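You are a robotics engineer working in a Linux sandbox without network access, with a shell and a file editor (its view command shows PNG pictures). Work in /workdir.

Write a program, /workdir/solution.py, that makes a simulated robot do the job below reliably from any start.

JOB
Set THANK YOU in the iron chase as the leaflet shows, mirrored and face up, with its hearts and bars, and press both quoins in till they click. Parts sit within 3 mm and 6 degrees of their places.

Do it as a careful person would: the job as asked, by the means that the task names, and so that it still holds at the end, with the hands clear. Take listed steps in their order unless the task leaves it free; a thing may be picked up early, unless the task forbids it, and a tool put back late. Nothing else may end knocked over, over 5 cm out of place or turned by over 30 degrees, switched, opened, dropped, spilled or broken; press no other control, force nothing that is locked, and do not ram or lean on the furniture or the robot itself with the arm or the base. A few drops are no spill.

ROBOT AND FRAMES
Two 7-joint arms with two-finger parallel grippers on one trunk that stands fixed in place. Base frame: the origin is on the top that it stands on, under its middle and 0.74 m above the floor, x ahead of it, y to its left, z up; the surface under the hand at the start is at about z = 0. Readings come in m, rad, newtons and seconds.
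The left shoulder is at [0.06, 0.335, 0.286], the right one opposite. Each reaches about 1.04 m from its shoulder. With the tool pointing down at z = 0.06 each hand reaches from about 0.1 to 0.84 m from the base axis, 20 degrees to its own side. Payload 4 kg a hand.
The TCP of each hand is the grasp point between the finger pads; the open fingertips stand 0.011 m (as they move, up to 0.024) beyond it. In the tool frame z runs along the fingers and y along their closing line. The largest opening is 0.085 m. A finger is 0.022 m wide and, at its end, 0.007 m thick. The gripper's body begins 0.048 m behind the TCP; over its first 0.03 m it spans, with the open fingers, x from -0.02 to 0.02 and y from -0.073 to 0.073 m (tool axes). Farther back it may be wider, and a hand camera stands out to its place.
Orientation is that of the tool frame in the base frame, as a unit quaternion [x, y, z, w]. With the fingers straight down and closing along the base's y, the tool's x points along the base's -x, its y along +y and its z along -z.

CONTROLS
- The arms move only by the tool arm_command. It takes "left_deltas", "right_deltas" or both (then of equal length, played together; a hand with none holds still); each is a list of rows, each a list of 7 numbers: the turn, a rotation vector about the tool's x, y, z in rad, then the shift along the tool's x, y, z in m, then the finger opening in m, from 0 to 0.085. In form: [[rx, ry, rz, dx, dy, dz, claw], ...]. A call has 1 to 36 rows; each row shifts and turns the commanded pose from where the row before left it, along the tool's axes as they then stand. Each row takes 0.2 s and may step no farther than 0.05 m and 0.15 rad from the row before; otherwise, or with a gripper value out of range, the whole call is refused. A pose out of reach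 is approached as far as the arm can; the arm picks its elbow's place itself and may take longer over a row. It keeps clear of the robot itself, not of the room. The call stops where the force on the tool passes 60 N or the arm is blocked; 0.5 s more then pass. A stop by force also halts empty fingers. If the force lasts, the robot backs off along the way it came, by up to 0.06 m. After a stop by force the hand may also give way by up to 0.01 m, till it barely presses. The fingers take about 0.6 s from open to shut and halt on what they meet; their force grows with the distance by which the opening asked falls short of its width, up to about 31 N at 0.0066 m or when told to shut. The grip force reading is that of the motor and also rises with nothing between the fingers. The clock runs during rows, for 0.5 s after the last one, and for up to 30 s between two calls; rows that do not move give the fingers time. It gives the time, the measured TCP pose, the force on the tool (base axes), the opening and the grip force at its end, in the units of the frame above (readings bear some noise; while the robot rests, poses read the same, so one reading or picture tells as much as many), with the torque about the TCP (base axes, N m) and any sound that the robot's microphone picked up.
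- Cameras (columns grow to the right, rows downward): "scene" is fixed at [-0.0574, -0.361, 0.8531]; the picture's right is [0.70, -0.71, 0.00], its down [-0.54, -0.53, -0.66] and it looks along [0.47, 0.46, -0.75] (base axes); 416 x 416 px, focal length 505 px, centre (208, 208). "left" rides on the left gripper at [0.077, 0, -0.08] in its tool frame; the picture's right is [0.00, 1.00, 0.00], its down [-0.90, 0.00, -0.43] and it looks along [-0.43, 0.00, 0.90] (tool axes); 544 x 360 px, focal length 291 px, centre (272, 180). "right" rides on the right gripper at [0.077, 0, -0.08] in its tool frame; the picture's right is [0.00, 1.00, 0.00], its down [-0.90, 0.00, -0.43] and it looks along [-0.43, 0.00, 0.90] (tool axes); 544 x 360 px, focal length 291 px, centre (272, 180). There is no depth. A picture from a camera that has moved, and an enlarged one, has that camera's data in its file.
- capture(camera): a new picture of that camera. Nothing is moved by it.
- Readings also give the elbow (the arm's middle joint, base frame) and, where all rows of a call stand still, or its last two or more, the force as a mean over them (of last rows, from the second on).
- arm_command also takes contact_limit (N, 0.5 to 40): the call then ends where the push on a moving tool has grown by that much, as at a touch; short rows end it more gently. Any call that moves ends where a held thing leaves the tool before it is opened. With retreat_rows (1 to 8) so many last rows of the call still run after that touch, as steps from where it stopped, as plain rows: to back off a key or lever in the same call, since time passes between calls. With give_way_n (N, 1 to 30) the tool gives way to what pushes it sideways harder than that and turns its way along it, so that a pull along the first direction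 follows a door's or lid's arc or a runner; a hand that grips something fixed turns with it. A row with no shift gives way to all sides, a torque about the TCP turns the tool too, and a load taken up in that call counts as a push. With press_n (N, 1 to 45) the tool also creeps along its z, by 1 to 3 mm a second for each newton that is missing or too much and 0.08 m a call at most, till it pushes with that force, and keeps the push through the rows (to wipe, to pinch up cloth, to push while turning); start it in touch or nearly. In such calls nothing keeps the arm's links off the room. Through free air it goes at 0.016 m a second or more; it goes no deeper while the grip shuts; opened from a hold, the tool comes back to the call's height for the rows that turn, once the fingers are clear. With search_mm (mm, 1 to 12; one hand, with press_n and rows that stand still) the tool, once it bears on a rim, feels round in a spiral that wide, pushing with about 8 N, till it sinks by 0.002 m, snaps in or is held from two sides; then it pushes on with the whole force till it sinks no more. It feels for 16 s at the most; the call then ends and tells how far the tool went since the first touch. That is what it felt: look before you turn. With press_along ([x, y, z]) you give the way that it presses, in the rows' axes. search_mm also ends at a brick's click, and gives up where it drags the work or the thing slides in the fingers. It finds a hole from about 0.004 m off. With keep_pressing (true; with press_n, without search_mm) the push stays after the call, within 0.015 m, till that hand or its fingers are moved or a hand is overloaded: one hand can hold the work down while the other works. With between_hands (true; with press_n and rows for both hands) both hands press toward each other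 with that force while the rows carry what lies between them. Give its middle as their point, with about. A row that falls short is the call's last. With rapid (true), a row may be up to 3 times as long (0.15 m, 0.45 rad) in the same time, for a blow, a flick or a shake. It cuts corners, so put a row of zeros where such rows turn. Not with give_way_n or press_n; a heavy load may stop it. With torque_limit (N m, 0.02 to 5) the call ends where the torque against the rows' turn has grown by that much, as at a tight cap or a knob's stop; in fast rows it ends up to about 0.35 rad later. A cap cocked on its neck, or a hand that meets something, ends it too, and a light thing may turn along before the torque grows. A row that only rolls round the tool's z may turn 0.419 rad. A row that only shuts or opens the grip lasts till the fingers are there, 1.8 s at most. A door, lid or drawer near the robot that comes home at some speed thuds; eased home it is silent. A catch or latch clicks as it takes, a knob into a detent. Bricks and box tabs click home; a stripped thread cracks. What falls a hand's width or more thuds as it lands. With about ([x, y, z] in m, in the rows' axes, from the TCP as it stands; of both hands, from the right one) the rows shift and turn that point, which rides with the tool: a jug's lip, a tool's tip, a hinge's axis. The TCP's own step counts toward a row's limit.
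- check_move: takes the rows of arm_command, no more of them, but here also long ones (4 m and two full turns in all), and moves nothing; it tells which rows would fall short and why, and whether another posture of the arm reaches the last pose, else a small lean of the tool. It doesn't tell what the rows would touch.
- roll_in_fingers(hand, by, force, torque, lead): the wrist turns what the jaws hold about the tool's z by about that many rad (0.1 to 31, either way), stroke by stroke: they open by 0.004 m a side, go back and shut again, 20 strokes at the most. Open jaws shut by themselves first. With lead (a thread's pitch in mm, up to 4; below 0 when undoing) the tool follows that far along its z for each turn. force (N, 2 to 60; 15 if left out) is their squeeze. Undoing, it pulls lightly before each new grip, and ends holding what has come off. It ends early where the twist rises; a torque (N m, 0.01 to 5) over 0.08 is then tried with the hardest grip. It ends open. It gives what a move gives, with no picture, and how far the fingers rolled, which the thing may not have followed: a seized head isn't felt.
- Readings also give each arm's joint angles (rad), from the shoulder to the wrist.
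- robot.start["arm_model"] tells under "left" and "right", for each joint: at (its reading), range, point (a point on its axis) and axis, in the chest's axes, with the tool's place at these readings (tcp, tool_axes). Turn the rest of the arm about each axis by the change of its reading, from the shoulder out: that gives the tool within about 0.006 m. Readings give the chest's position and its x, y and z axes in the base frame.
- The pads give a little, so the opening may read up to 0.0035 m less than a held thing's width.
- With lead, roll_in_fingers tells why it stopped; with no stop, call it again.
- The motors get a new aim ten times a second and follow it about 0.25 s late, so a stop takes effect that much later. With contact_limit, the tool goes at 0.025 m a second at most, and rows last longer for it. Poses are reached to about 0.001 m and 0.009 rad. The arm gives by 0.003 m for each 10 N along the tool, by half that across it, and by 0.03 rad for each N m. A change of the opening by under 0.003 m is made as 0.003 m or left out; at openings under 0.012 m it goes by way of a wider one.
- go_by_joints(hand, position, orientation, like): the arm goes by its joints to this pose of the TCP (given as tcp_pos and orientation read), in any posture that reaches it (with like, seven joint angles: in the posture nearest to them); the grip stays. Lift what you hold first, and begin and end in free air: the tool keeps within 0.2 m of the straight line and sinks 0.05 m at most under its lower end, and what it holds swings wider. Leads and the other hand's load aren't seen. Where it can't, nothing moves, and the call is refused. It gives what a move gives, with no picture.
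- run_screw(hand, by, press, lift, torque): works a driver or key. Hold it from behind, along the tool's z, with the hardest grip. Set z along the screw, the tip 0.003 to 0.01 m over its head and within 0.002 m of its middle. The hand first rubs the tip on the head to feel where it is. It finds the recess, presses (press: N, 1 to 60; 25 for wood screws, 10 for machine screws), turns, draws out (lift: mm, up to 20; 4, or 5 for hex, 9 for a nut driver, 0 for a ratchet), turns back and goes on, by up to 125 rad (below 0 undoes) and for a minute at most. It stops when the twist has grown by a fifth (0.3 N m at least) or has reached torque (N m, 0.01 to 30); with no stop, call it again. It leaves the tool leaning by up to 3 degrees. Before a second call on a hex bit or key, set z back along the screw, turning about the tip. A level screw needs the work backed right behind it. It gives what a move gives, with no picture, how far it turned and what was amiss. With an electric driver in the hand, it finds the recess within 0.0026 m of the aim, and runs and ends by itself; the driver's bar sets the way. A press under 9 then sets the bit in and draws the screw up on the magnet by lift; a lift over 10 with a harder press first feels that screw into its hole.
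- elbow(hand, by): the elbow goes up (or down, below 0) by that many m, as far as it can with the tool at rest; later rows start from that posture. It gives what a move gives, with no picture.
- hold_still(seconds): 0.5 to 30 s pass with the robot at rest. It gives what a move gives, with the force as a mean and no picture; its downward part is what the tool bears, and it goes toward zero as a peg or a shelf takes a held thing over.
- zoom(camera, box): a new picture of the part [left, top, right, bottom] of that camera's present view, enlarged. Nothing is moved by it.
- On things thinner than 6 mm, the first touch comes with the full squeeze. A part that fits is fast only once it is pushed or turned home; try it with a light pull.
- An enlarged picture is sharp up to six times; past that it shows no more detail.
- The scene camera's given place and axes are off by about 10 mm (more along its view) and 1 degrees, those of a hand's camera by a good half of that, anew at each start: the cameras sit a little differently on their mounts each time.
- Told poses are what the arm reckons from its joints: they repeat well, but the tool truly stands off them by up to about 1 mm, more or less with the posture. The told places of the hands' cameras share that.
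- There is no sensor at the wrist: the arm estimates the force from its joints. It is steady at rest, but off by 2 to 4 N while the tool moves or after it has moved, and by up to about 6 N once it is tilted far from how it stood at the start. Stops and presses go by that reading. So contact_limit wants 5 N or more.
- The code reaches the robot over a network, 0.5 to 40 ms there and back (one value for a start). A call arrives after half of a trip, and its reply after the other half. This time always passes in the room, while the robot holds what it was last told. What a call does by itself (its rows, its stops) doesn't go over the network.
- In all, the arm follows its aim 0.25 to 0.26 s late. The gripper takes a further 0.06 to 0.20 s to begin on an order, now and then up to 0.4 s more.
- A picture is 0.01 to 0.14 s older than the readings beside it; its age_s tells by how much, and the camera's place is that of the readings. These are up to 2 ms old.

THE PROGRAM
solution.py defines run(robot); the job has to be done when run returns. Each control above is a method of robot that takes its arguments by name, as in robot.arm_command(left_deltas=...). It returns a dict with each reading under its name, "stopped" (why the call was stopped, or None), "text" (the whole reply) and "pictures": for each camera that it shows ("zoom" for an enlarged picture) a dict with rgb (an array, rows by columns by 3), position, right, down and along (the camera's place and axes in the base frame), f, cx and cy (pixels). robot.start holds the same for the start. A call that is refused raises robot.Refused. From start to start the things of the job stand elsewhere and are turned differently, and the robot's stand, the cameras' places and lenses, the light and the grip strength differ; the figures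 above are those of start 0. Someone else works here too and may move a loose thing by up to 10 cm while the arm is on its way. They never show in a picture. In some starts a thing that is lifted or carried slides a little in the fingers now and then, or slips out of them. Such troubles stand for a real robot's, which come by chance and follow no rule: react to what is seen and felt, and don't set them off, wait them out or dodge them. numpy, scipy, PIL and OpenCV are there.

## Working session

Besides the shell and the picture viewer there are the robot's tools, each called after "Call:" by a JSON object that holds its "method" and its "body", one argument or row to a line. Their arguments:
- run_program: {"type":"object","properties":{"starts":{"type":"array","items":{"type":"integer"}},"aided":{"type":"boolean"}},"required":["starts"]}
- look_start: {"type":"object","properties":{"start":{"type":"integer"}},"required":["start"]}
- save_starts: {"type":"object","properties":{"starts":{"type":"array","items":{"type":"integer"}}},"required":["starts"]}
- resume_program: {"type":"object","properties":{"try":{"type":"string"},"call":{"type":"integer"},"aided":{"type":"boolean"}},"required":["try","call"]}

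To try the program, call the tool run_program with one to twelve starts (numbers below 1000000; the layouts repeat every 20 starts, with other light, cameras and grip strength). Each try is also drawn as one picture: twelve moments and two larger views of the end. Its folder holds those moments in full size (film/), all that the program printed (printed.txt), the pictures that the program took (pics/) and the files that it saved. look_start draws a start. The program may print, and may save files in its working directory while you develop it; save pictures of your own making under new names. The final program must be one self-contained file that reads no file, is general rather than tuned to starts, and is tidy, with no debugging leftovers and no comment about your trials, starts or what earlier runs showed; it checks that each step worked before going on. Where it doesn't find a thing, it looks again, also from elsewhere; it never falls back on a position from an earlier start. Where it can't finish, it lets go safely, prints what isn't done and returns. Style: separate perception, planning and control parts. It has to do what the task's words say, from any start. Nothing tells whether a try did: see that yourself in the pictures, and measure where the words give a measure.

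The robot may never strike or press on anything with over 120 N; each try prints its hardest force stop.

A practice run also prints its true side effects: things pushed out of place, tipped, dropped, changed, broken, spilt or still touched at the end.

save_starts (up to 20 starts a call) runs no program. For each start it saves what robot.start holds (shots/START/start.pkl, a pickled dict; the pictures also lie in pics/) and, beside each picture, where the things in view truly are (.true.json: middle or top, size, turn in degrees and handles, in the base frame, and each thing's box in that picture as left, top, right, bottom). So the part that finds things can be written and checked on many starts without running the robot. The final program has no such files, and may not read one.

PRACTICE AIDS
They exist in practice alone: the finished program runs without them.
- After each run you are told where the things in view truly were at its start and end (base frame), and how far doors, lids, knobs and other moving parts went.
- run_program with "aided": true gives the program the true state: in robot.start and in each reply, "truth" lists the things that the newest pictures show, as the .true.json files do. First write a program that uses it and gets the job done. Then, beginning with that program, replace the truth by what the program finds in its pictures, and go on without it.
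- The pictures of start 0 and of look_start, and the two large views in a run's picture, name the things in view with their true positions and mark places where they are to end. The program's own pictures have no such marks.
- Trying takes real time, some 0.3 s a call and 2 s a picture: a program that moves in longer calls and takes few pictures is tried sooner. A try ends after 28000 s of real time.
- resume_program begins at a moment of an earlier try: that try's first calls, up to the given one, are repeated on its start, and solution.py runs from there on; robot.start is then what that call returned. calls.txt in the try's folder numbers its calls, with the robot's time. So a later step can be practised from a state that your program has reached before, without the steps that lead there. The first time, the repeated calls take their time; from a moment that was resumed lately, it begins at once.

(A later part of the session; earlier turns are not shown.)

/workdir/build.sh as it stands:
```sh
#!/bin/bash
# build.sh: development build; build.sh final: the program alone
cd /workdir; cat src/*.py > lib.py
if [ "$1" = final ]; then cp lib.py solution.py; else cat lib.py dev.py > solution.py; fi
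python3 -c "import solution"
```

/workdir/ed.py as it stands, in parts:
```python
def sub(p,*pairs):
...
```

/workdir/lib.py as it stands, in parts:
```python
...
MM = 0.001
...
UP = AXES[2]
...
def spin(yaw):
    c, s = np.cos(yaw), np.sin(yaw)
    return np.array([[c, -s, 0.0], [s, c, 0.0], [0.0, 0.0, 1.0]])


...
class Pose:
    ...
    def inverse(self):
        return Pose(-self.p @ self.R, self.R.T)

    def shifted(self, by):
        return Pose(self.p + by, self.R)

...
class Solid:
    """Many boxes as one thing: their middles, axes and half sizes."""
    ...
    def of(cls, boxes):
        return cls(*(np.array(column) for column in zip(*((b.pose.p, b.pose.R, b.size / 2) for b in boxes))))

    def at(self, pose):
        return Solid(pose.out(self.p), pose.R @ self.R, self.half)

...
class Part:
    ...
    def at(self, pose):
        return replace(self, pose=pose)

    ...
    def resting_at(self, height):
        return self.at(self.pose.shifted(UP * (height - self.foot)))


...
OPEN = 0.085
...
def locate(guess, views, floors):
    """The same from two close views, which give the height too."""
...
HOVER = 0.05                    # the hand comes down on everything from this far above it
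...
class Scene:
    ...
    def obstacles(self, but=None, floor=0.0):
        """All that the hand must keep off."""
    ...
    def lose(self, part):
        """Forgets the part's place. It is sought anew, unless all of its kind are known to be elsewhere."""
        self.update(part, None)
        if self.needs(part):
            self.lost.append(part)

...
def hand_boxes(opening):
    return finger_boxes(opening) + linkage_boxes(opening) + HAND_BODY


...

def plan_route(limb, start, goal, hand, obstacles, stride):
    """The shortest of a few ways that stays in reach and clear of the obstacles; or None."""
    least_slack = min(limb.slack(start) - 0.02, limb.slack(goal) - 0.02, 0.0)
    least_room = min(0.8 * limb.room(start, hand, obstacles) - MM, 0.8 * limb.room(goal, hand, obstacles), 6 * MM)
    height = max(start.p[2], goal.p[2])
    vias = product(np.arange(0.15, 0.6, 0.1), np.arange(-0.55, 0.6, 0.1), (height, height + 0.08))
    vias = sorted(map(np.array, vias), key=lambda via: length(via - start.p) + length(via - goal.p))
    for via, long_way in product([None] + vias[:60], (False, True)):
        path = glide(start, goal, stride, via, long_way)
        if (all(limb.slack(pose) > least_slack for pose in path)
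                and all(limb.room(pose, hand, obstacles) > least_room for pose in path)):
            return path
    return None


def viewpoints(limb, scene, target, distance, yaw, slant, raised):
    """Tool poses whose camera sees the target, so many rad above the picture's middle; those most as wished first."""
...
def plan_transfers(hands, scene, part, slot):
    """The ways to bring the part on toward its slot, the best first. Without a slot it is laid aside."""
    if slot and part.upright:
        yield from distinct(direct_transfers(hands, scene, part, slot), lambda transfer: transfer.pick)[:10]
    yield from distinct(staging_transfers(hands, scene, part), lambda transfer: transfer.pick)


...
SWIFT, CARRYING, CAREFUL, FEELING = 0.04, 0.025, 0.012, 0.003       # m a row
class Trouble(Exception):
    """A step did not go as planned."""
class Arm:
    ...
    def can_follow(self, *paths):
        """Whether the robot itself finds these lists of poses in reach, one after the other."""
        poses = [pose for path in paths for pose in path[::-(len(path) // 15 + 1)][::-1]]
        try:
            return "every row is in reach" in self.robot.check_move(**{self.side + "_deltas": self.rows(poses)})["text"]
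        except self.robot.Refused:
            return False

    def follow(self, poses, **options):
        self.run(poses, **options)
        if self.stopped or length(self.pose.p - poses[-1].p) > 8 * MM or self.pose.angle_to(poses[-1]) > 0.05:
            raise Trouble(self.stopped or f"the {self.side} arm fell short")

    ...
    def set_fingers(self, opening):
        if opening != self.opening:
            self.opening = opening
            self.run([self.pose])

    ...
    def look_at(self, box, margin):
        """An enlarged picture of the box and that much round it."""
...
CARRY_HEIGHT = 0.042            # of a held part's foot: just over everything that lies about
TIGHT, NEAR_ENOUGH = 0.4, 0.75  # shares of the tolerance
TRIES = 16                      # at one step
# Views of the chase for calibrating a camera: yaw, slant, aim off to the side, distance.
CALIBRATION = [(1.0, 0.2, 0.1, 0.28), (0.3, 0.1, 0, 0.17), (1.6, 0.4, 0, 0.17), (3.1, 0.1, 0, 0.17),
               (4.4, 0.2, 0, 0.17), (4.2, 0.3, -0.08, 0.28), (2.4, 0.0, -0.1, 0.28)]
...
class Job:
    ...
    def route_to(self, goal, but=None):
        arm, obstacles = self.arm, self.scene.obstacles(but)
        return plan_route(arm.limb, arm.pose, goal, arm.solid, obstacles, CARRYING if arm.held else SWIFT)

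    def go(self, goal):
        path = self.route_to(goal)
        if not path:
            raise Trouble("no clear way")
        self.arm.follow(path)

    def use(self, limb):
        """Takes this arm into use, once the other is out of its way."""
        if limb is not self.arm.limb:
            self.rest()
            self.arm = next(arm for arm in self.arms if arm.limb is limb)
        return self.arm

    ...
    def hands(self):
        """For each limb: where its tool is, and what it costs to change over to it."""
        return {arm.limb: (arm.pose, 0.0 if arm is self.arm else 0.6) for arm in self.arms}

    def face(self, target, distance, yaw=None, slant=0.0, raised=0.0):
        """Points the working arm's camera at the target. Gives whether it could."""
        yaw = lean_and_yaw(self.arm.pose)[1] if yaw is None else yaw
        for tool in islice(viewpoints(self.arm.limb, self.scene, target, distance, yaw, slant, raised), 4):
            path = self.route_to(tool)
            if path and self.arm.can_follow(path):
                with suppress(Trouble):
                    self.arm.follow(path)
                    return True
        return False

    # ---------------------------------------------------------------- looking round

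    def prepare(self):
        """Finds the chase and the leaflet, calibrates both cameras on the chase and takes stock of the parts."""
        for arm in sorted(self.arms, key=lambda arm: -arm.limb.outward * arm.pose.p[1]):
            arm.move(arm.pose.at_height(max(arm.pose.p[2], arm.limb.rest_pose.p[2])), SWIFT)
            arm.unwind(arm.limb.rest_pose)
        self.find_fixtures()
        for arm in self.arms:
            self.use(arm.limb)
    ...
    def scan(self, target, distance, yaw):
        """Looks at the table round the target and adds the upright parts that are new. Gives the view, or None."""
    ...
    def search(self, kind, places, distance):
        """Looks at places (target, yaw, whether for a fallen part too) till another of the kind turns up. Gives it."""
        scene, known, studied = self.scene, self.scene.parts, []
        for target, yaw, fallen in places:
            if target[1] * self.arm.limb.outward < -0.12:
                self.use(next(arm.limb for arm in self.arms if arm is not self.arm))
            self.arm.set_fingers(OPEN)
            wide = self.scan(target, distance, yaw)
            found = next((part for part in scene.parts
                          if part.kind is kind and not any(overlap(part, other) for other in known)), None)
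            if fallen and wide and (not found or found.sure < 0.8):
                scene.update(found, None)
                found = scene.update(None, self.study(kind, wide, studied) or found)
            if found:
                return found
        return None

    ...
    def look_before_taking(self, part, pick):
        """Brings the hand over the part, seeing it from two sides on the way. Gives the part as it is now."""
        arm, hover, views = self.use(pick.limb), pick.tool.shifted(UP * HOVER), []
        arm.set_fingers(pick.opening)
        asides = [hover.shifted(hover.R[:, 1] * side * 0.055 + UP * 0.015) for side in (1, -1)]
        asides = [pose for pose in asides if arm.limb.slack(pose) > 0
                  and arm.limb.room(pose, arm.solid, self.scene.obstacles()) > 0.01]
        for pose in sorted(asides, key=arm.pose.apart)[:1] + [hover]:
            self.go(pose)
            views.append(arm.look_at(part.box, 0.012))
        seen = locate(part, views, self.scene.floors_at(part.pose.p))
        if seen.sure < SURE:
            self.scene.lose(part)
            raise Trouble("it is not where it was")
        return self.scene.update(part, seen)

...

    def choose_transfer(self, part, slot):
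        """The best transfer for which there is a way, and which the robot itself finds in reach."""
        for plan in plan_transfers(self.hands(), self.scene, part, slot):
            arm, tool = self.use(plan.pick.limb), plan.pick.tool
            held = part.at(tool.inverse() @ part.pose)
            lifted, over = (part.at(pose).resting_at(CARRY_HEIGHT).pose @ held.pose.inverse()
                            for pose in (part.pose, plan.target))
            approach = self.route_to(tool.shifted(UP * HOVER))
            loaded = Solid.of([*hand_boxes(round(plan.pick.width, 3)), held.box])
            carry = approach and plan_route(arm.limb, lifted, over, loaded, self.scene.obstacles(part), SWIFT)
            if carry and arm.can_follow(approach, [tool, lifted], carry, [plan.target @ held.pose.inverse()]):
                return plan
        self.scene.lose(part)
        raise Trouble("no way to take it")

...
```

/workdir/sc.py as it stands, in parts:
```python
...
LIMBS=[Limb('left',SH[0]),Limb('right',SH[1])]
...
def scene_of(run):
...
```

```bash
cd /workdir && grep -n -A400 "took side bar" runs/038_start66/printed.txt | cut -c1-230 | head -150
```

```text
185:[570 763s]     took side bar -0.1
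186-[573 769s]   held 0.72 moved [ 0.1 -0.2  0. ] 0.0 err [0.1 1.3 0.4] -0.0 tilt 0
187-[575 773s]     feel 4.0 [-0.5  0.2  4. ] F [ 1.1 -0.6  2. ]
188-[580 780s]     feel 0.3 [-0.2  0.1 -0.2] F [-0.6 -0.1  0.7]
189-[581 782s]     feel 0.9 [-0.8  0.4 -0.2] F [-2.4  0.4  0.9]
190-[585 790s]     feel 1.0 [-0.5 -0.3  0.8] F [ 0.1 -0.2  0.4]
191-[586 791s]     feel 0.9 [-0.1 -0.9 -0.3] F [-0.4 -3.6  1.2]
192-[588 794s]     push side bar
193-[591 795s]   chase 13 side bar least 0.83 worst 0.4 err [-0.4  1.6 -0.6] -0.2 tilt 0
194-[594 799s]   plan left final c4.8 lean 20 q [-0.2  0.2  0.1  1.6 -0.   1.4  1.9]
195-[598 807s] SHORT ["left hand out of reach, approached as far as the arm can: row 2 (row 2: the arm would meet the robot's body; short by 0.003 m and 0.0 rad)"]
196-[599 807s]   locate brass quoin 0.95 [ 150. -336.   10.] err [-0.3 -0.3 -0. ] 0.3 tilt 0
197-[600 807s] CHECK (row 1: the arm would meet the robot's body; short by 0.005 m and 0.0 
198-[601 807s] CHECK (row 2: the arm would meet the robot's body; short by 0.002 m and 0.08
199-[602 807s] CHECK (row 1: the arm would meet the robot's body; short by 0.002 m and 0.07
200-[603 807s] CHECK (row 12: the arm would meet the robot's body; short by 0.004 m and 0.0
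201-[606 814s]   plan right final c5.6 lean 50 q [-0.   0.2  0.3  1.6 -0.1  1.4  1.9]
202-[610 819s] SHORT ["right hand out of reach, approached as far as the arm can: row 2 (row 2: the arm would meet the robot's body; short by 0.004 m and 0.0 rad)"]
203-[611 819s]   locate brass quoin 0.61 [ 150. -337.   10.] err [ 0.4 -0.5 -0. ] 0.6 tilt 0
204-fill brass quoin: it is not where it was
205-[612 820s] searched brass quoin None
206-[648 860s] searched brass quoin None
207-fill brass quoin: it was not found
208-[687 903s] searched brass quoin brass quoin 0.97 [ 150. -335.   12.]
209-[690 907s] CHECK (row 11: the arm would meet the robot's body; short by 0.005 m and 0.0
210-[693 911s] CHECK (row 10: the arm would meet the robot's body; short by 0.004 m and 0.0
211-[694 911s]   plan right STAGE [ 360. -240.   10.] c12.8 lean 40 q [-0.3  0.2  0.   1.6  0.   1.4  1.8]
212-[699 920s]   locate brass quoin 0.88 [ 150. -335.   10.] err [0.  0.5 0. ] 0.5 tilt 0
213-[704 930s]   plan right final c6.1 lean 50 q [-0.3  0.2 -0.   1.6  0.   1.4  1.8]
214-[708 935s] SHORT ["right hand out of reach, approached as far as the arm can: row 2 (row 2: the arm would meet the robot's body; short by 0.005 m and 0.0 rad)"]
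215-[709 935s]   locate brass quoin 0.69 [ 151. -336.   10.] err [ 0.5  0.5 -0. ] 0.6 tilt 0
216-[714 944s] CHECK (row 10: the arm would meet the robot's body; short by 0.004 m and 0.0
217-[715 944s]   plan right STAGE [ 360. -240.   10.] c12.7 lean 40 q [-0.   0.2  0.3  1.6 -0.1  1.4  1.9]
218-[720 953s]   locate brass quoin 0.88 [ 150. -335.   10.] err [ 0.1  0.9 -0. ] 0.5 tilt 0
219-[723 958s] CHECK (row 11: the arm would meet the robot's body; short by 0.004 m and 0.0
220-[726 962s]   plan right final c6.1 lean 50 q [-0.1  0.2  0.3  1.6 -0.   1.4  1.9]
221-[730 970s]     feel 0.4 [ 0.1  0.1 -0.3] F [ 0.2  1.2 -0.8]
222-[731 972s]     took brass quoin 0.3
223-[732 972s] SHORT ["right hand out of reach, approached as far as the arm can: row 1 (row 1: the arm would meet the robot's body; short by 0.004 m and 0.0 rad)"]
224-[732 972s] SHORT by carry_over transfer held [ 158.3 -325.9   71.8] [ -0.1   0.2 -35.1] 0.0 q [0.7 0.9 0.1 2.3 0.1 0.8 0.1] F [ 0.3  0.5 -3.5]
225-[733 973s] SHORT ["right hand out of reach, approached as far as the arm can: row 1 (row 1: the arm would meet the robot's body; short by 0.012 m and 0.0 rad)"]
226-[733 973s] SHORT by carry_over transfer held [ 158.2 -325.7   71.9] [  0.    0.  -35.4] 0.0 q [0.7 0.9 0.1 2.3 0.1 0.8 0.1] F [ 0.4  0.5 -3.8]
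227-fill brass quoin: the right arm fell short
228-[735 976s]     feel 4.0 [0.2 0.  4. ] F [ 0.3  0.6 -1.5]
229-[737 978s] SHORT ["right hand out of reach, approached as far as the arm can: row 1 (row 1: the arm would meet the robot's body; short by 0.005 m and 0.0 rad)"]
230-[737 978s] SHORT by let_go get_clear empty [ 158.4 -325.7   60. ] [  0.    0.  -24.8] 0.0 q [0.7 0.9 0.1 2.3 0.1 0.8 0.1] F [ 0.7  0.3 -2.6]
231-fill brass quoin: the right arm fell short
232-[738 978s] SHORT ["right hand out of reach, approached as far as the arm can: row 1 (row 1: the arm would meet the robot's body; short by 0.012 m and 0.0 rad)"]
233-[743 983s] CHECK (row 12: the arm would meet the robot's body; short by 0.041 m and 0.0
234-[746 987s]   plan right final c7.5 lean 50 q [-0.1  0.2  0.2  1.6 -0.   1.4  1.9]
235-[750 992s] SHORT ["right hand out of reach, approached as far as the arm can: row 2 (row 2: the arm would meet the robot's body; short by 0.005 m and 0.0 rad)"]
236-[751 992s]   locate brass quoin 0.77 [ 153. -336.   10.] err [ 1.5  1.5 -0. ] 0.3 tilt 0
237-[754 995s]   plan left final c3.9 lean 30 q [-0.3  0.2 -0.   1.6  0.   1.4  1.8]
238-[759 1003s]   locate brass quoin 0.88 [ 150. -337.   10.] err [-0.6  0.1 -0. ] 0.2 tilt 0
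239-[760 1003s]   plan left final c3.7 lean 30 q [ 1.2  0.9 -0.1  1.3 -0.6  0.8 -1.6]
240-[762 1005s] SHORT ["left hand out of reach, approached as far as the arm can: row 1 (row 1: the arm would meet the robot's body; short by 0.006 m and 0.0 rad)"]
241-[762 1005s] SHORT by take f empty [ 157.2 -329.8   56.9] [ 1.  -0.3 24.5] 0.01 q [ 1.2  0.9 -0.1  1.3 -0.6  0.8 -1.6] F [-0.3  0.  -1.3]
242-fill brass quoin: the left arm fell short
243-[763 1005s] CHECK (row 12: the arm would meet the robot's body; short by 0.003 m and 0.0
244-[764 1005s]   plan left final c4.6 lean 50 q [ 1.2  0.9 -0.1  1.3 -0.6  0.8 -1.6]
245-[768 1009s]   locate brass quoin 0.74 [ 150. -338.   10.] err [-1.1 -1.1 -0. ] 0.2 tilt 0
246-[769 1009s] CHECK (row 12: the arm would meet the robot's body; short by 0.005 m and 0.0
247-[770 1009s]   plan left final c4.7 lean 50 q [ 0.8  1.  -0.5  1.4 -0.8  0.6 -1.2]
248-[772 1012s] SHORT ["left hand out of reach, approached as far as the arm can: row 1 (row 1: the arm would meet the robot's body; short by 0.008 m and 0.0 rad)"]
249-[772 1012s] SHORT by take f empty [ 158.3 -329.3   51.9] [ 1.2 -0.4 27.2] 0.0 q [ 0.8  1.1 -0.5  1.4 -0.8  0.6 -1.2] F [-0.5 -0.1 -1. ]
250-fill brass quoin: the left arm fell short
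251-[775 1017s] CHECK (row 11: the arm would meet the robot's body; short by 0.005 m and 0.0
252-[776 1017s] CHECK (row 12: the arm would meet the robot's body; short by 0.034 m and 0.0
253-[777 1017s] CHECK (row 11: the arm would meet the robot's body; short by 0.004 m and 0.0
254-[778 1017s] CHECK (row 12: the arm would meet the robot's body; short by 0.041 m and 0.0
255-[779 1017s] CHECK (row 11: the arm would meet the robot's body; short by 0.005 m and 0.0
256-[782 1020s] CHECK (row 10: the arm would meet the robot's body; short by 0.005 m and 0.0
257-[785 1023s]   plan left STAGE [ 360. -240.   10.] c13.2 lean 40 q [-0.6  0.2 -0.4  1.6  0.1  1.4  1.7]
258-[789 1030s]   locate brass quoin 0.88 [ 151. -337.   10.] err [-0.3  0.2 -0. ] 0.2 tilt 0
259-[790 1030s]   plan left final c4.0 lean 40 q [ 0.7  1.1 -0.8  1.4  0.1  0.6  1.2]
260-[792 1032s] SHORT ["left hand out of reach, approached as far as the arm can: row 1 (row 1: the arm would meet the robot's body; short by 0.007 m and 0.0 rad)"]
261-[792 1032s] SHORT by take f empty [ 157.5 -329.8   53.7] [ 1.1  1.5 24.3] 0.01 q [ 0.7  1.1 -0.8  1.4  0.1  0.6  1.2] F [-0.5 -0.6 -0.1]
262-fill brass quoin: the left arm fell short
263-[793 1032s] CHECK (row 14: the arm would meet the robot's body; short by 0.021 m and 0.0
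264-[794 1032s] CHECK (row 1: the arm would meet the robot's body; short by 0.004 m and 0.0 
265-[795 1032s]   plan left final c6.2 lean 50 q [ 0.7  1.1 -0.8  1.4  0.1  0.6  1.2]
266-[796 1034s] SHORT ["left hand out of reach, approached as far as the arm can: row 1 (row 1: the arm would meet the robot's body; short by 0.002 m and 0.14 rad)"]
267-[796 1034s] SHORT by look_before_taking fetch empty [ 198.8 -366.1   94.9] [-40.2  37.8 -16.9] 3.14 q [ 0.7  1.1 -0.8  1.4  0.1  0.6  1.2] F [-0.6 -0.5 -0.1]
268-fill brass quoin: the left arm fell short
269-[799 1040s] CHECK (row 12: the arm would meet the robot's body; short by 0.03 m and 0.0 
270-[800 1040s] CHECK (row 11: the arm would meet the robot's body; short by 0.004 m and 0.0
271-[801 1040s]   plan left final c6.4 lean 50 q [-0.7  0.2 -0.5  1.6  0.1  1.4  1.7]
272-[805 1048s]   locate brass quoin 0.94 [ 151. -337.   10.] err [-0.3  0.2 -0. ] 0.2 tilt 0
273-[806 1048s] CHECK (row 13: the arm would meet the robot's body; short by 0.028 m and 0.0
274-[807 1048s] CHECK (row 2: the arm would meet the robot's body; short by 0.002 m and 0.08
275-[808 1048s]   plan left final c6.3 lean 50 q [ 0.6  1.2 -0.9  1.4 -0.   0.5  1.4]
276-[811 1054s]     feel 0.8 [ 0.6  0.1 -0.5] F [-0.1 -1.1 -1.9]
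277-[812 1055s]     took brass quoin 0.3
278-[815 1062s]   held 0.87 moved [ 0.5 -0.5  0. ] 0.0 err [-1.1 -0.1  0.6] -0.2 tilt 0
279-[817 1065s]     feel 5.9 [ 0.1 -0.7  5.8] F [ 2.  -0.2  0.5]
280-[819 1068s]     push brass quoin
281-[822 1070s]   chase 14 brass quoin least 0.71 worst 0.3 err [-1.3  1.3 -1. ] 0.1 tilt 0
282-[823 1070s]   plan left final c0.8 lean 0 q [ 0.3  0.9 -0.9  1.1  0.5  1.5  2.1]
283-[828 1076s]   locate steel quoin 0.95 [206. -91.  10.] err [-0.7  1.6 -0. ] 0.2 tilt 0
284-[829 1076s]   plan left final c0.7 lean 0 q [ 0.9  0.7 -0.5  1.8  0.4  0.8  0.5]
285-[832 1081s]     feel 0.3 [-0.1  0.3  0.1] F [-1.1  0.1 -2.3]
286-[833 1082s]     took steel quoin 0.2
287-[836 1088s]   held 0.93 moved [-0.3 -1.3 -0. ] 0.0 err [ 1.   1.2 -0.2] 0.0 tilt 0
288-[838 1091s]     feel 5.6 [ 1.3 -0.5  5.4] F [-0.7 -0.8 -0.3]
289-[840 1094s]     push steel quoin
290-[843 1095s]   chase 15 steel quoin least 0.66 worst 0.6 err [-0.6  1.3 -1. ] -0.1 tilt 0
291-[847 1102s] HEARD snap
292-[847 1102s]     feel 19.8 [-0.4  0.  19.8] F [-0.3 -1.5  0.4]
293-[848 1104s] LOCK brass quoin True
294-[851 1109s] HEARD snap
295-[851 1109s]     feel 19.9 [ 0.4 -0.5 19.9] F [-0.3  0.5 -1.3]
296-[852 1110s] LOCK steel quoin True
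297-[855 1112s]   chase 15 steel quoin least 0.64 worst 0.9 err [-0.5  1.4 -0. ] 0.1 tilt 0
298-The forme is set and both quoins have clicked.
299-[857 1115s] END cpu 158
300-                                                                                                                                                                                                                                  
```

```bash
cd /workdir && for s in 63 64 65 66 67 68 69 70 71 72 73 74; do echo "== $s"; cat runs/037_start$s/printed.txt | cut -c1-200; tail -1 runs/037_start$s/calls.txt | cut -c1-100; done
```

```text
== 63
The forme is set and both quoins have clicked.
648 858.3 s arm_command
== 64
fill long bar: the fingers met something on their way down
fill heart: the right arm fell short
fill heart: the right arm fell short
fill steel quoin: stopped in row 5 (right hand): the held thing left the tool; the commanded pose is now the measured one
The forme is set and both quoins have clicked.
696 922.9 s arm_command
== 65
fill H: stopped in row 4 (right hand): the held thing left the tool; the commanded pose is now the measured one
fill heart: the grip missed
The forme is set and both quoins have clicked.
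702 962.5 s arm_command
== 66
fill A: it met something on its way down
fill brass quoin: the left arm fell short
The forme is set and both quoins have clicked.
667 915.6 s arm_command
== 67
The forme is set and both quoins have clicked.
617 842.6 s arm_command
== 68
The forme is set and both quoins have clicked.
616 787.9 s arm_command
== 69
The forme is set and both quoins have clicked.
665 908.4 s arm_command
== 70
fill N: the grip missed
fill steel quoin: the left arm fell short
fill steel quoin: the left arm fell short
The forme is set and both quoins have clicked.
763 1045.9 s arm_command
== 71
The forme is set and both quoins have clicked.
626 802.4 s arm_command
== 72
fill heart: stopped in row 11 (left hand): the held thing left the tool; the commanded pose is now the measured one
The forme is set and both quoins have clicked.
645 869.2 s arm_command
== 73
The forme is set and both quoins have clicked.
632 861.8 s arm_command
== 74
fill long bar: it is not where it was
fill long bar: stopped in row 5 (right hand): the held thing left the tool; the commanded pose is now the measured one
fill long bar: it was not found
The forme is set and both quoins have clicked.
722 949.1 s arm_command
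```

```bash
cd /workdir && sed -n 755,765p runs/038_start66/calls.txt && cat > ex11.py <<'EOF'

def run(robot):
    r=robot.capture(camera='left')
    for side in ('left',):
        R=Rotation.from_quat(r[side+'_orientation']).as_matrix();p=np.array(r[side+'_tcp_pos'])
        print(side,p,r[side+'_gripper_width'])
        def chk(dzs,op):
            rows=[[0,0,0,*(R.T@[0,0,dz]).tolist(),op] for dz in dzs]
            t=robot.check_move(**{side+'_deltas':rows})['text']
            print(np.round(dzs,3).tolist(),op,t[:260].replace('\n',' | '))
        w=round(r[side+'_gripper_width'],3)
        chk([-0.05],w)
        chk([-0.05,0.035],w)
        chk([-0.025]*2,w)
        chk([-0.0125]*4,w)
        chk([-0.005]*10,w)
        chk([-0.005]*10,0.085)
        chk([-0.005]*10,0.0)
EOF
cat lib.py ex11.py > solution.py
```

```text
755 996.5 s arm_command
756 1001.6 s arm_command
757 1001.7 s zoom
758 1002.9 s arm_command
759 1002.9 s zoom
760 1003.6 s check_move
761 1004.6 s arm_command
762 1005.3 s arm_command
763 1006.1 s check_move
764 1006.1 s check_move
765 1007.5 s arm_command
```

Call:
{"method": "resume_program", "body": {
  "try": "038_start66",
  "call": 760
}}

```text
start 66: the program crashed; ended at 1004 s after 1 calls; force stops 0; side effects: none; picture: runs/039_start66/film.png
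truly, at the start (base frame, m): letter n block middle [0.285, -0.05, 0.012], turned -130.0 degrees; letter a block middle [0.566, 0.215, 0.012], turned 12.0 degrees; letter h block middle [0.432, 0.41, 0.012], turned -86.0 degrees; letter t block middle [0.493, -0.047, 0.012], turned 12.0 degrees; heart block middle [0.534, 0.385, 0.012], turned -42.0 degrees; letter u block middle [0.439, 0.202, 0.017], turned 119.0 degrees; letter o block middle [0.199, 0.065, 0.012], turned -33.0 degrees; letter y block middle [0.289, 0.023, 0.012], turned -120.0 degrees; heart block middle [0.332, 0.208, 0.017], turned -41.0 degrees; long bar middle [0.329, -0.479, 0.008], turned -39.0 degrees; long bar middle [0.339, -0.244, 0.013], turned 34.0 degrees; side bar middle [0.453, -0.371, 0.013], turned -8.0 degrees; short steel quoin middle [0.207, -0.093, 0.01], turned -125.0 degrees; long brass quoin middle [0.15, -0.336, 0.01], turned 138.0 degrees; type forme leaflet middle [0.639, -0.03, 0.133], turned -90.0 degrees; letter r block middle [0.388, 0.267, 0.017], turned -94.0 degrees
truly, at the end (base frame, m): letter k block middle [0.435, 0.029, 0.02], turned -90.0 degrees; long bar middle [0.379, -0.011, 0.016], turned -90.0 degrees; short steel quoin middle [0.207, -0.093, 0.01], turned -125.0 degrees; long brass quoin middle [0.151, -0.337, 0.01], turned 136.0 degrees; bar tray middle [0.402, -0.273, 0.005], turned -93.0 degrees
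Traceback (most recent call last):
  File "solution.py", line 2079, in run
    R=Rotation.from_quat(r[side+'_orientation']).as_matrix();p=np.array(r[side+'_tcp_pos'])
                         ~^^^^^^^^^^^^^^^^^^^^^
KeyError: 'left_orientation'
```

```bash
cd /workdir && sed -i "s/r=robot.capture(camera='left')/r=robot.hold_still(seconds=0.5)/" ex11.py && cat lib.py ex11.py > solution.py
```

```text
(no output)
```

Call:
{"method": "resume_program", "body": {
  "try": "038_start66",
  "call": 760
}}

```text
start 66: the program ran to its end; ended at 1005 s after 8 calls; force stops 0; side effects: none; picture: runs/040_start66/film.png
truly, at the start (base frame, m): letter n block middle [0.285, -0.05, 0.012], turned -130.0 degrees; letter a block middle [0.566, 0.215, 0.012], turned 12.0 degrees; letter h block middle [0.432, 0.41, 0.012], turned -86.0 degrees; letter t block middle [0.493, -0.047, 0.012], turned 12.0 degrees; heart block middle [0.534, 0.385, 0.012], turned -42.0 degrees; letter u block middle [0.439, 0.202, 0.017], turned 119.0 degrees; letter o block middle [0.199, 0.065, 0.012], turned -33.0 degrees; letter y block middle [0.289, 0.023, 0.012], turned -120.0 degrees; heart block middle [0.332, 0.208, 0.017], turned -41.0 degrees; long bar middle [0.329, -0.479, 0.008], turned -39.0 degrees; long bar middle [0.339, -0.244, 0.013], turned 34.0 degrees; side bar middle [0.453, -0.371, 0.013], turned -8.0 degrees; short steel quoin middle [0.207, -0.093, 0.01], turned -125.0 degrees; long brass quoin middle [0.15, -0.336, 0.01], turned 138.0 degrees; type forme leaflet middle [0.639, -0.03, 0.133], turned -90.0 degrees; letter r block middle [0.388, 0.267, 0.017], turned -94.0 degrees
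truly, at the end (base frame, m): letter k block middle [0.435, 0.029, 0.02], turned -90.0 degrees; long bar middle [0.379, -0.011, 0.016], turned -90.0 degrees; short steel quoin middle [0.207, -0.093, 0.01], turned -125.0 degrees; long brass quoin middle [0.151, -0.337, 0.01], turned 136.0 degrees; bar tray middle [0.402, -0.273, 0.005], turned -93.0 degrees
left [ 0.1594 -0.3283  0.0856] 0.0725
[-0.05] 0.072 every row is in reach
[-0.05, 0.035] 0.072 every row is in reach
[-0.025, -0.025] 0.072 every row is in reach
[-0.012, -0.012, -0.012, -0.012] 0.072 every row is in reach
[-0.005, -0.005, -0.005, -0.005, -0.005, -0.005, -0.005, -0.005, -0.005, -0.005] 0.072 every row is in reach
[-0.005, -0.005, -0.005, -0.005, -0.005, -0.005, -0.005, -0.005, -0.005, -0.005] 0.085 every row is in reach
[-0.005, -0.005, -0.005, -0.005, -0.005, -0.005, -0.005, -0.005, -0.005, -0.005] 0.0 every row is in reach
```

Call:
{"method": "resume_program", "body": {
  "try": "038_start66",
  "call": 761
}}

```text
start 66: the program ran to its end; ended at 1006 s after 8 calls; force stops 0; side effects: none; picture: runs/041_start66/film.png
truly, at the start (base frame, m): letter n block middle [0.285, -0.05, 0.012], turned -130.0 degrees; letter a block middle [0.566, 0.215, 0.012], turned 12.0 degrees; letter h block middle [0.432, 0.41, 0.012], turned -86.0 degrees; letter t block middle [0.493, -0.047, 0.012], turned 12.0 degrees; heart block middle [0.534, 0.385, 0.012], turned -42.0 degrees; letter u block middle [0.439, 0.202, 0.017], turned 119.0 degrees; letter o block middle [0.199, 0.065, 0.012], turned -33.0 degrees; letter y block middle [0.289, 0.023, 0.012], turned -120.0 degrees; heart block middle [0.332, 0.208, 0.017], turned -41.0 degrees; long bar middle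 [0.329, -0.479, 0.008], turned -39.0 degrees; long bar middle [0.339, -0.244, 0.013], turned 34.0 degrees; side bar middle [0.453, -0.371, 0.013], turned -8.0 degrees; short steel quoin middle [0.207, -0.093, 0.01], turned -125.0 degrees; long brass quoin middle [0.15, -0.336, 0.01], turned 138.0 degrees; type forme leaflet middle [0.639, -0.03, 0.133], turned -90.0 degrees; letter r block middle [0.388, 0.267, 0.017], turned -94.0 degrees
truly, at the end (base frame, m): letter k block middle [0.435, 0.029, 0.02], turned -90.0 degrees; long bar middle [0.379, -0.011, 0.016], turned -90.0 degrees; short steel quoin middle [0.207, -0.093, 0.01], turned -125.0 degrees; long brass quoin middle [0.151, -0.337, 0.01], turned 136.0 degrees; bar tray middle [0.402, -0.273, 0.005], turned -93.0 degrees
left [ 0.1583 -0.3297  0.085 ] 0.0725
[-0.05] 0.072 every row is in reach
[-0.05, 0.035] 0.072 every row is in reach
[-0.025, -0.025] 0.072 every row is in reach
[-0.012, -0.012, -0.012, -0.012] 0.072 every row is in reach
[-0.005, -0.005, -0.005, -0.005, -0.005, -0.005, -0.005, -0.005, -0.005, -0.005] 0.072 every row is in reach
[-0.005, -0.005, -0.005, -0.005, -0.005, -0.005, -0.005, -0.005, -0.005, -0.005] 0.085 every row is in reach
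[-0.005, -0.005, -0.005, -0.005, -0.005, -0.005, -0.005, -0.005, -0.005, -0.005] 0.0 every row is in reach
```

```bash
cd /workdir && cat > ex11.py <<'EOF'

def run(robot):
    r=robot.hold_still(seconds=0.5)
    side='left'
    R=Rotation.from_quat(r[side+'_orientation']).as_matrix();p=np.array(r[side+'_tcp_pos'])
    print(side,p,r[side+'_gripper_width'],R.round(2).tolist())
    w=0.072
    def rows(d,n): return [[0,0,0,*(R.T@np.array(d)/n).tolist(),w] for _ in range(n)]
    def chk(d,n):
        t=robot.check_move(**{side+'_deltas':rows(d,n)})['text']
        print('check',d,n,t[:200].replace('\n',' | '))
    for dx in (0,-0.001,-0.002,-0.003,-0.005,-0.008):
        for n in (1,6): chk([dx,0,-0.03],n)
    for dx in (-0.002,-0.004,-0.008): chk([dx,0,0],1)
    r=robot.arm_command(left_deltas=rows([-0.001,0,-0.028],3))
    print(r['left_tcp_pos'],r['text'][:300].replace('\n',' | '))
EOF
cat lib.py ex11.py > solution.py
```

```text
(no output)
```

Call:
{"method": "resume_program", "body": {
  "try": "038_start66",
  "call": 761
}}

```text
start 66: the program ran to its end; ended at 1007 s after 17 calls; force stops 0; side effects: none; picture: runs/042_start66/film.png
truly, at the start (base frame, m): letter n block middle [0.285, -0.05, 0.012], turned -130.0 degrees; letter a block middle [0.566, 0.215, 0.012], turned 12.0 degrees; letter h block middle [0.432, 0.41, 0.012], turned -86.0 degrees; letter t block middle [0.493, -0.047, 0.012], turned 12.0 degrees; heart block middle [0.534, 0.385, 0.012], turned -42.0 degrees; letter u block middle [0.439, 0.202, 0.017], turned 119.0 degrees; letter o block middle [0.199, 0.065, 0.012], turned -33.0 degrees; letter y block middle [0.289, 0.023, 0.012], turned -120.0 degrees; heart block middle [0.332, 0.208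, 0.017], turned -41.0 degrees; long bar middle [0.329, -0.479, 0.008], turned -39.0 degrees; long bar middle [0.339, -0.244, 0.013], turned 34.0 degrees; side bar middle [0.453, -0.371, 0.013], turned -8.0 degrees; short steel quoin middle [0.207, -0.093, 0.01], turned -125.0 degrees; long brass quoin middle [0.15, -0.336, 0.01], turned 138.0 degrees; type forme leaflet middle [0.639, -0.03, 0.133], turned -90.0 degrees; letter r block middle [0.388, 0.267, 0.017], turned -94.0 degrees
truly, at the end (base frame, m): letter k block middle [0.435, 0.029, 0.02], turned -90.0 degrees; long bar middle [0.379, -0.011, 0.016], turned -90.0 degrees; short steel quoin middle [0.207, -0.093, 0.01], turned -125.0 degrees; long brass quoin middle [0.151, -0.337, 0.01], turned 136.0 degrees; bar tray middle [0.402, -0.273, 0.005], turned -93.0 degrees
s the last pose from here; it does with the tool turned by [0.157, 0
check [-0.002, 0, -0.03] 6 left hand would fall short: row 1, 2, 3, 4, 5, 6 (row 1: the arm would meet the robot's body; short by 0.003 m and 0.0 rad; no clear posture reaches the last pose from here; it does with the tool turn
check [-0.003, 0, -0.03] 1 left hand would fall short: row 1 (row 1: the arm would meet the robot's body; short by 0.03 m and 0.0 rad; no clear posture reaches the last pose from here; it does with the tool turned by [0.157, 0.
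check [-0.003, 0, -0.03] 6 left hand would fall short: row 1, 2, 3, 4, 5, 6 (row 1: the arm would meet the robot's body; short by 0.004 m and 0.0 rad; no clear posture reaches the last pose from here; it does with the tool turn
check [-0.005, 0, -0.03] 1 left hand would fall short: row 1 (row 1: the arm would meet the robot's body; short by 0.03 m and 0.0 rad; no clear posture reaches the last pose from here; it does with the tool turned by [0.157, 0.
check [-0.005, 0, -0.03] 6 left hand would fall short: row 1, 2, 3, 4, 5, 6 (row 1: the arm would meet the robot's body; short by 0.004 m and 0.0 rad; no clear posture reaches the last pose from here; it does with the tool turn
check [-0.008, 0, -0.03] 1 left hand would fall short: row 1 (row 1: the arm would meet the robot's body; short by 0.031 m and 0.0 rad; no clear posture reaches the last pose from here; it does with the tool turned by [-0.052, 
check [-0.008, 0, -0.03] 6 left hand would fall short: row 1, 2, 3, 4, 5, 6 (row 1: the arm would meet the robot's body; short by 0.005 m and 0.0 rad; no clear posture reaches the last pose from here; it does with the tool turn
check [-0.002, 0, 0] 1 every row is in reach
check [-0.004, 0, 0] 1 left hand would fall short: row 1 (row 1: the arm would meet the robot's body; short by 0.004 m and 0.0 rad; no clear posture reaches the last pose from here; it does with the tool turned by [0.157, 0
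check [-0.008, 0, 0] 1 left hand would fall short: row 1 (row 1: the arm would meet the robot's body; short by 0.008 m and 0.0 rad; no clear posture reaches the last pose from here; it does with the tool turned by [-0.052, 
[0.158, -0.3297, 0.0815] time: 1006.9 | left_tcp_pos: [0.158, -0.3297, 0.0815] | left_orientation: [0.887, 0.381, -0.239, 0.101] | left_contact_force: [1.0, -0.1, -1.8] | left_torque: [-0.34, 0.09, 0.05] | left_gripper_width: 0.0725 | left_gripper_force: 0.0 | left_joint angles: [1.157, 0.927, -0.105, 1.299, -0.571, 0.764, -1.635] | left_e
```

```bash
cd /workdir && cut -c1-170 runs/042_start66/printed.txt | head -8; cat ld.py | head -40; cat ed.py; cat sc.py
```

```text
left [ 0.1583 -0.3297  0.085 ] 0.0725 [[0.6, 0.72, -0.35], [0.63, -0.69, -0.36], [-0.5, -0.0, -0.87]]
check [0, 0, -0.03] 1 every row is in reach
check [0, 0, -0.03] 6 every row is in reach
check [-0.001, 0, -0.03] 1 left hand would fall short: row 1 (row 1: the arm would meet the robot's body; short by 0.027 m and 0.0 rad; no clear posture reaches the last 
check [-0.001, 0, -0.03] 6 left hand would fall short: row 2, 3, 4, 5, 6 (row 2: the arm would meet the robot's body; short by 0.005 m and 0.0 rad; no clear posture reach
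check [-0.002, 0, -0.03] 1 left hand would fall short: row 1 (row 1: the arm would meet the robot's body; short by 0.029 m and 0.0 rad; no clear posture reaches the last 
check [-0.002, 0, -0.03] 6 left hand would fall short: row 1, 2, 3, 4, 5, 6 (row 1: the arm would meet the robot's body; short by 0.003 m and 0.0 rad; no clear posture re
check [-0.003, 0, -0.03] 1 left hand would fall short: row 1 (row 1: the arm would meet the robot's body; short by 0.03 m and 0.0 rad; no clear posture reaches the last p
from data import *
from PIL import Image
KINDS={k.name:k for k in [*BLOCKS.values(),*FURNITURE]}
@lru_cache
def picfiles(run): return sorted((f for f in glob.glob(run+'/pics/*.png') if '/000_' not in f),key=lambda f:int(os.path.basename(f).split('_')[0]))
def picfile(run,pic): return f'{run}/pics/{pic}.png' if isinstance(pic,str) else picfiles(run)[pic]
def de(x,run):
    if isinstance(x,list): return [de(a,run) for a in x]
    if isinstance(x,tuple) and x and isinstance(x[0],str):
        if x[0]=='Part': return Part(KINDS[x[1]],Pose(*x[2]),x[3])
        if x[0]=='Pose': return Pose(*x[1])
        if x[0]=='Box': return Box(Pose(*x[1]),x[2])
        if x[0]=='Kind': return KINDS[x[1]]
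        if x[0]=='View':
            _,pic,told,mount,white,tool,op,f,c,truth=x
            cam=Camera();cam.mount=Pose(*mount);cam.white=white;R=told[1]
            v=View(dict(rgb=np.array(Image.open(picfile(run,pic)).convert('RGB')),right=R[:,0],down=R[:,1],along=R[:,2],position=told[0],f=f,cx=c[0],cy=c[1]),cam,Pose(*tool),op)
            v.truth=truth;v.pic=pic;return v
    return x
def log(run,name):
    run=run if run.startswith('runs') else 'runs/'+run
    for n,k,a,r in pickle.load(open(run+'/log.pkl','rb')):
        if n==name: yield k,de(a,run),de(r,run)
def truth_of(part,view):
    T=[t for t in view.truth if t['name'] in NAMES]
    return min(T,key=lambda t:length(np.array(t['centre'])-part.pose.p)) if T else None
def overlay(v,part,im=None,col=(0,0,255),z=1):
    for pr in prisms_of(part.kind) if part.upright else [body_of(part.kind)]: P,m=pr.seen_from(part.pose.into(v.pose.p));im=draw(v,part.pose.out(P[m]),im,col,z)
    return im

def err(part,view):
    t=truth_of(part,view)
    if not t: return np.full(4,99.)
    k=NAMES[t['name']]
    return np.r_[(part.box.pose.p-t['centre'])*1e3,np.degrees(wrap(part.pose.yaw-np.radians(t['yaw']+(90 if k is SIDE_BAR else 0)),np.pi if k.symmetric else 2*np.pi))]
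def sub(p,*pairs):
    p=p if '/' in p or p.endswith('.py') else __import__('glob').glob(f'/workdir/src/{p}_*.py')[0]
    s=open(p).read()
    for a,b in zip(pairs[::2],pairs[1::2]):
        if isinstance(a,tuple):
            i=s.index(a[0]);j=s.index(a[1],i) if a[1] else len(s);s=s[:i]+b+s[j:];continue
        assert s.count(a)==1,(p,a,s.count(a))
        s=s.replace(a,b)
    open(p,'w').write(s)
from ld import *
import json
SH=[np.array([0.06,0.335,0.286]),np.array([0.06,-0.335,0.286])]
LIMBS=[Limb('left',SH[0]),Limb('right',SH[1])]
HANDS={l:(l.rest_pose,0.0) for l in LIMBS}
def scene_of(run):
    sc=Scene(SH)
    k,a,r=next(x for x in log(run,'calibrate') if x[2]);sc.chase=r
    t=next(t for v in a[1] for t in v.truth if 'leaflet' in t['name'])
    sc.leaflet=Pose(np.array(t['centre']),spin(np.radians(t['yaw']))@turn([LEAFLET_SLOPE,0,0]))
    last=0
    for k,a,r in log(run,'guess_parts'):
        if len(sc.views)<12: sc.views.append(a[0]);last=k
    for k,a,part in log(run,'examine'):
        if k>last+8: break
        rivals=[o for o in sc.parts if overlap(part,o)]
        if part.sure>max([SURE]+[o.sure for o in rivals]): sc.parts=[o for o in sc.parts if o not in rivals]+[part]
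    return sc
```

```bash
cd /workdir && grep -h "SHORT by" runs/03[0-8]_start*/printed.txt | awk '{print $5,$6,$7}' | sort | uniq -c | sort -rn; grep -l "SHORT by" runs/03[0-8]_start*/printed.txt | tr '\n' ' '; echo; grep -n -B3 -A3 "SHORT by" runs/038_start70/printed.txt | cut -c1-220
```

```text
      3 take f empty
      2 carry_over transfer held
      1 look_before_taking fetch empty
      1 let_go get_clear empty
runs/038_start66/printed.txt 
```

```bash
cd /workdir && ./build.sh && cat > s50.py <<'EOF'
from sc import *
sc=scene_of('038_start66')
for t in ([0.150,-0.336,0],[0.150,-0.386,0],[0.11,-0.336,0],[0.072,-0.215,0],[0.176,0.284,0],[0.1,0.1,0],[0.12,0,0],[0.06,0.45,0],[0.0,0.2,0]):
    t=np.array(t)
    print(t*1e3,[(l.side,len(list(viewpoints(l,sc,t,0.24,l.outward*np.pi/2,0,0))),[len(list(viewpoints(l,sc,t,0.19,q*np.pi/2,0.7,0))) for q in range(1)]) for l in LIMBS])
EOF
python3 s50.py
```

```text
[ 150. -336.    0.] [('left', 24, [22]), ('right', 0, [28])]
[ 150. -386.    0.] [('left', 12, [13]), ('right', 0, [28])]
[ 110. -336.    0.] [('left', 0, [0]), ('right', 0, [0])]
[  72. -215.    0.] [('left', 50, [39]), ('right', 0, [20])]
[176. 284.   0.] [('left', 0, [40]), ('right', 65, [53])]
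[100. 100.   0.] [('left', 24, [26]), ('right', 110, [87])]
[120.   0.   0.] [('left', 68, [62]), ('right', 68, [62])]
[ 60. 450.   0.] [('left', 0, [23]), ('right', 0, [0])]
[  0. 200.   0.] [('left', 0, [6]), ('right', 43, [41])]
```

```bash
cd /workdir && cat > edit_a.py <<'EOF'
from ed import sub
sub('e',
'''def plan_route(limb, start, goal, hand, obstacles, stride):''',
'''def ring_round(pose, radius):
    return [pose.shifted(spin(quarter * np.pi / 2)[:, 0] * radius) for quarter in range(4)]


def plan_route(limb, start, goal, hand, obstacles, stride):''')
sub('f', 'len(path) // 15 + 1', 'len(path) // 13 + 1')
sub('g',
'''TRIES = 16                      # at one step
''','''TRIES = 16                      # at one step
PLAY = 6 * MM                   # by which a grip should stay inside what the robot lets the arm reach
''',
'''    def use(self, limb):''',
'''    def try_going(self, goal):
        """Goes there if a way is found that the robot can follow. Gives whether the arm arrived."""
        path = self.route_to(goal)
        if path and self.arm.can_follow(path):
            with suppress(Trouble):
                self.arm.follow(path)
                return True
        return False

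    def use(self, limb):''',
('''        for tool in islice(viewpoints(self.arm.limb''','''
    # ---------------------------------------------------------------- looking round'''),
'''        tools = viewpoints(self.arm.limb, self.scene, target, distance, yaw, slant, raised)
        return any(map(self.try_going, islice(tools, 4)))

    def limb_to_see(self, target, distance):
        """A limb that has a view of the target; the working one, unless it would have to reach across."""
        def cost(arm):
            blind = not any(viewpoints(arm.limb, self.scene, target, distance, 0.0, 0.0, 0.0))
            return blind, target[1] * arm.limb.outward < -0.12, arm is not self.arm
        return min(self.arms, key=cost).limb
''',
('''            if target[1] * self.arm.limb.outward < -0.12:''','''            wide = self.scan(target, distance, yaw)'''),
'''            self.use(self.limb_to_see(target, distance)).set_fingers(OPEN)
''',
('''        for pose in sorted(asides, key=arm.pose.apart)[:1] + [hover]:''','''        seen = locate(part, views'''),
'''        if any(map(self.try_going, sorted(asides, key=arm.pose.apart))):
            views.append(arm.look_at(part.box, 0.012))
        self.go(hover)
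        views.append(arm.look_at(part.box, 0.012))
''',
('''    def choose_transfer(self, part, slot):''','''        self.scene.lose(part)
        raise Trouble("no way to take it")'''),
'''    def is_feasible(self, part, plan, play):
        """Whether there is a way for the transfer, which the robot itself finds in reach, with play round the grip."""
        arm, tool = self.use(plan.pick.limb), plan.pick.tool
        held, hover = part.at(tool.inverse() @ part.pose), tool.shifted(UP * HOVER)
        lifted, over = (part.at(pose).resting_at(CARRY_HEIGHT).pose @ held.pose.inverse()
                        for pose in (part.pose, plan.target))
        approach, gripping = self.route_to(hover), [*ring_round(hover, play), *ring_round(tool, play), lifted]
        loaded = Solid.of([*hand_boxes(round(plan.pick.width, 3)), held.box])
        carry = approach and plan_route(arm.limb, lifted, over, loaded, self.scene.obstacles(part), SWIFT)
        return carry and arm.can_follow(approach, gripping, carry, [plan.target @ held.pose.inverse()])

    def choose_transfer(self, part, slot):
        for play in (PLAY, 0.0):
            for plan in plan_transfers(self.hands(), self.scene, part, slot):
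                if self.is_feasible(part, plan, play):
                    return plan
''')
EOF
python3 edit_a.py && sed -i 's/approach, gripping = self.route_to(hover)/approach, taking = self.route_to(hover)/; s/arm.can_follow(approach, gripping, carry/arm.can_follow(approach, taking, carry/' src/g_job.py && ./build.sh && diff -r src_v6 src; awk 'length>120' lib.py; cat ov.sh
```

```text
diff -r src_v6/e_plan.py src/e_plan.py
229a230,233
> def ring_round(pose, radius):
>     return [pose.shifted(spin(quarter * np.pi / 2)[:, 0] * radius) for quarter in range(4)]
> 
> 
diff -r src_v6/f_control.py src/f_control.py
70c70
<         poses = [pose for path in paths for pose in path[::-(len(path) // 15 + 1)][::-1]]
---
>         poses = [pose for path in paths for pose in path[::-(len(path) // 13 + 1)][::-1]]
diff -r src_v6/g_job.py src/g_job.py
7a8
> PLAY = 6 * MM                   # by which a grip should stay inside what the robot lets the arm reach
40a42,50
>     def try_going(self, goal):
>         """Goes there if a way is found that the robot can follow. Gives whether the arm arrived."""
>         path = self.route_to(goal)
>         if path and self.arm.can_follow(path):
>             with suppress(Trouble):
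>                 self.arm.follow(path)
>                 return True
>         return False
> 
64,70c74,82
<         for tool in islice(viewpoints(self.arm.limb, self.scene, target, distance, yaw, slant, raised), 4):
<             path = self.route_to(tool)
<             if path and self.arm.can_follow(path):
<                 with suppress(Trouble):
<                     self.arm.follow(path)
<                     return True
<         return False
---
>         tools = viewpoints(self.arm.limb, self.scene, target, distance, yaw, slant, raised)
>         return any(map(self.try_going, islice(tools, 4)))
> 
>     def limb_to_see(self, target, distance):
>         """A limb that has a view of the target; the working one, unless it would have to reach across."""
>         def cost(arm):
>             blind = not any(viewpoints(arm.limb, self.scene, target, distance, 0.0, 0.0, 0.0))
>             return blind, target[1] * arm.limb.outward < -0.12, arm is not self.arm
>         return min(self.arms, key=cost).limb
165,167c177
<             if target[1] * self.arm.limb.outward < -0.12:
<                 self.use(next(arm.limb for arm in self.arms if arm is not self.arm))
<             self.arm.set_fingers(OPEN)
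---
>             self.use(self.limb_to_see(target, distance)).set_fingers(OPEN)
199,200c209
<         for pose in sorted(asides, key=arm.pose.apart)[:1] + [hover]:
<             self.go(pose)
---
>         if any(map(self.try_going, sorted(asides, key=arm.pose.apart))):
201a211,212
>         self.go(hover)
>         views.append(arm.look_at(part.box, 0.012))
230a242,252
>     def is_feasible(self, part, plan, play):
>         """Whether there is a way for the transfer, which the robot itself finds in reach, with play round the grip."""
>         arm, tool = self.use(plan.pick.limb), plan.pick.tool
>         held, hover = part.at(tool.inverse() @ part.pose), tool.shifted(UP * HOVER)
>         lifted, over = (part.at(pose).resting_at(CARRY_HEIGHT).pose @ held.pose.inverse()
>                         for pose in (part.pose, plan.target))
>         approach, taking = self.route_to(hover), [*ring_round(hover, play), *ring_round(tool, play), lifted]
>         loaded = Solid.of([*hand_boxes(round(plan.pick.width, 3)), held.box])
>         carry = approach and plan_route(arm.limb, lifted, over, loaded, self.scene.obstacles(part), SWIFT)
>         return carry and arm.can_follow(approach, taking, carry, [plan.target @ held.pose.inverse()])
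> 
232,242c254,257
<         """The best transfer for which there is a way, and which the robot itself finds in reach."""
<         for plan in plan_transfers(self.hands(), self.scene, part, slot):
<             arm, tool = self.use(plan.pick.limb), plan.pick.tool
<             held = part.at(tool.inverse() @ part.pose)
<             lifted, over = (part.at(pose).resting_at(CARRY_HEIGHT).pose @ held.pose.inverse()
<                             for pose in (part.pose, plan.target))
<             approach = self.route_to(tool.shifted(UP * HOVER))
<             loaded = Solid.of([*hand_boxes(round(plan.pick.width, 3)), held.box])
<             carry = approach and plan_route(arm.limb, lifted, over, loaded, self.scene.obstacles(part), SWIFT)
<             if carry and arm.can_follow(approach, [tool, lifted], carry, [plan.target @ held.pose.inverse()]):
<                 return plan
---
>         for play in (PLAY, 0.0):
>             for plan in plan_transfers(self.hands(), self.scene, part, slot):
>                 if self.is_feasible(part, plan, play):
>                     return plan
#!/bin/bash
# ov.sh run-folder...: short overview
for r in "$@"; do echo "== $r"; grep -e '^[^[ ]' -e STOP -e LOCK -e ' END' -e searched -e DROP -e STAGE -e SHORT -e '^  File' runs/$r/printed.txt | sed -e 's/ q \[.*//' | cut -c1-${W:-150} | awk '{k=$0; sub(/^\[[^]]*\]/,"",k); if(k!=p) print; p=k}'; done
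```

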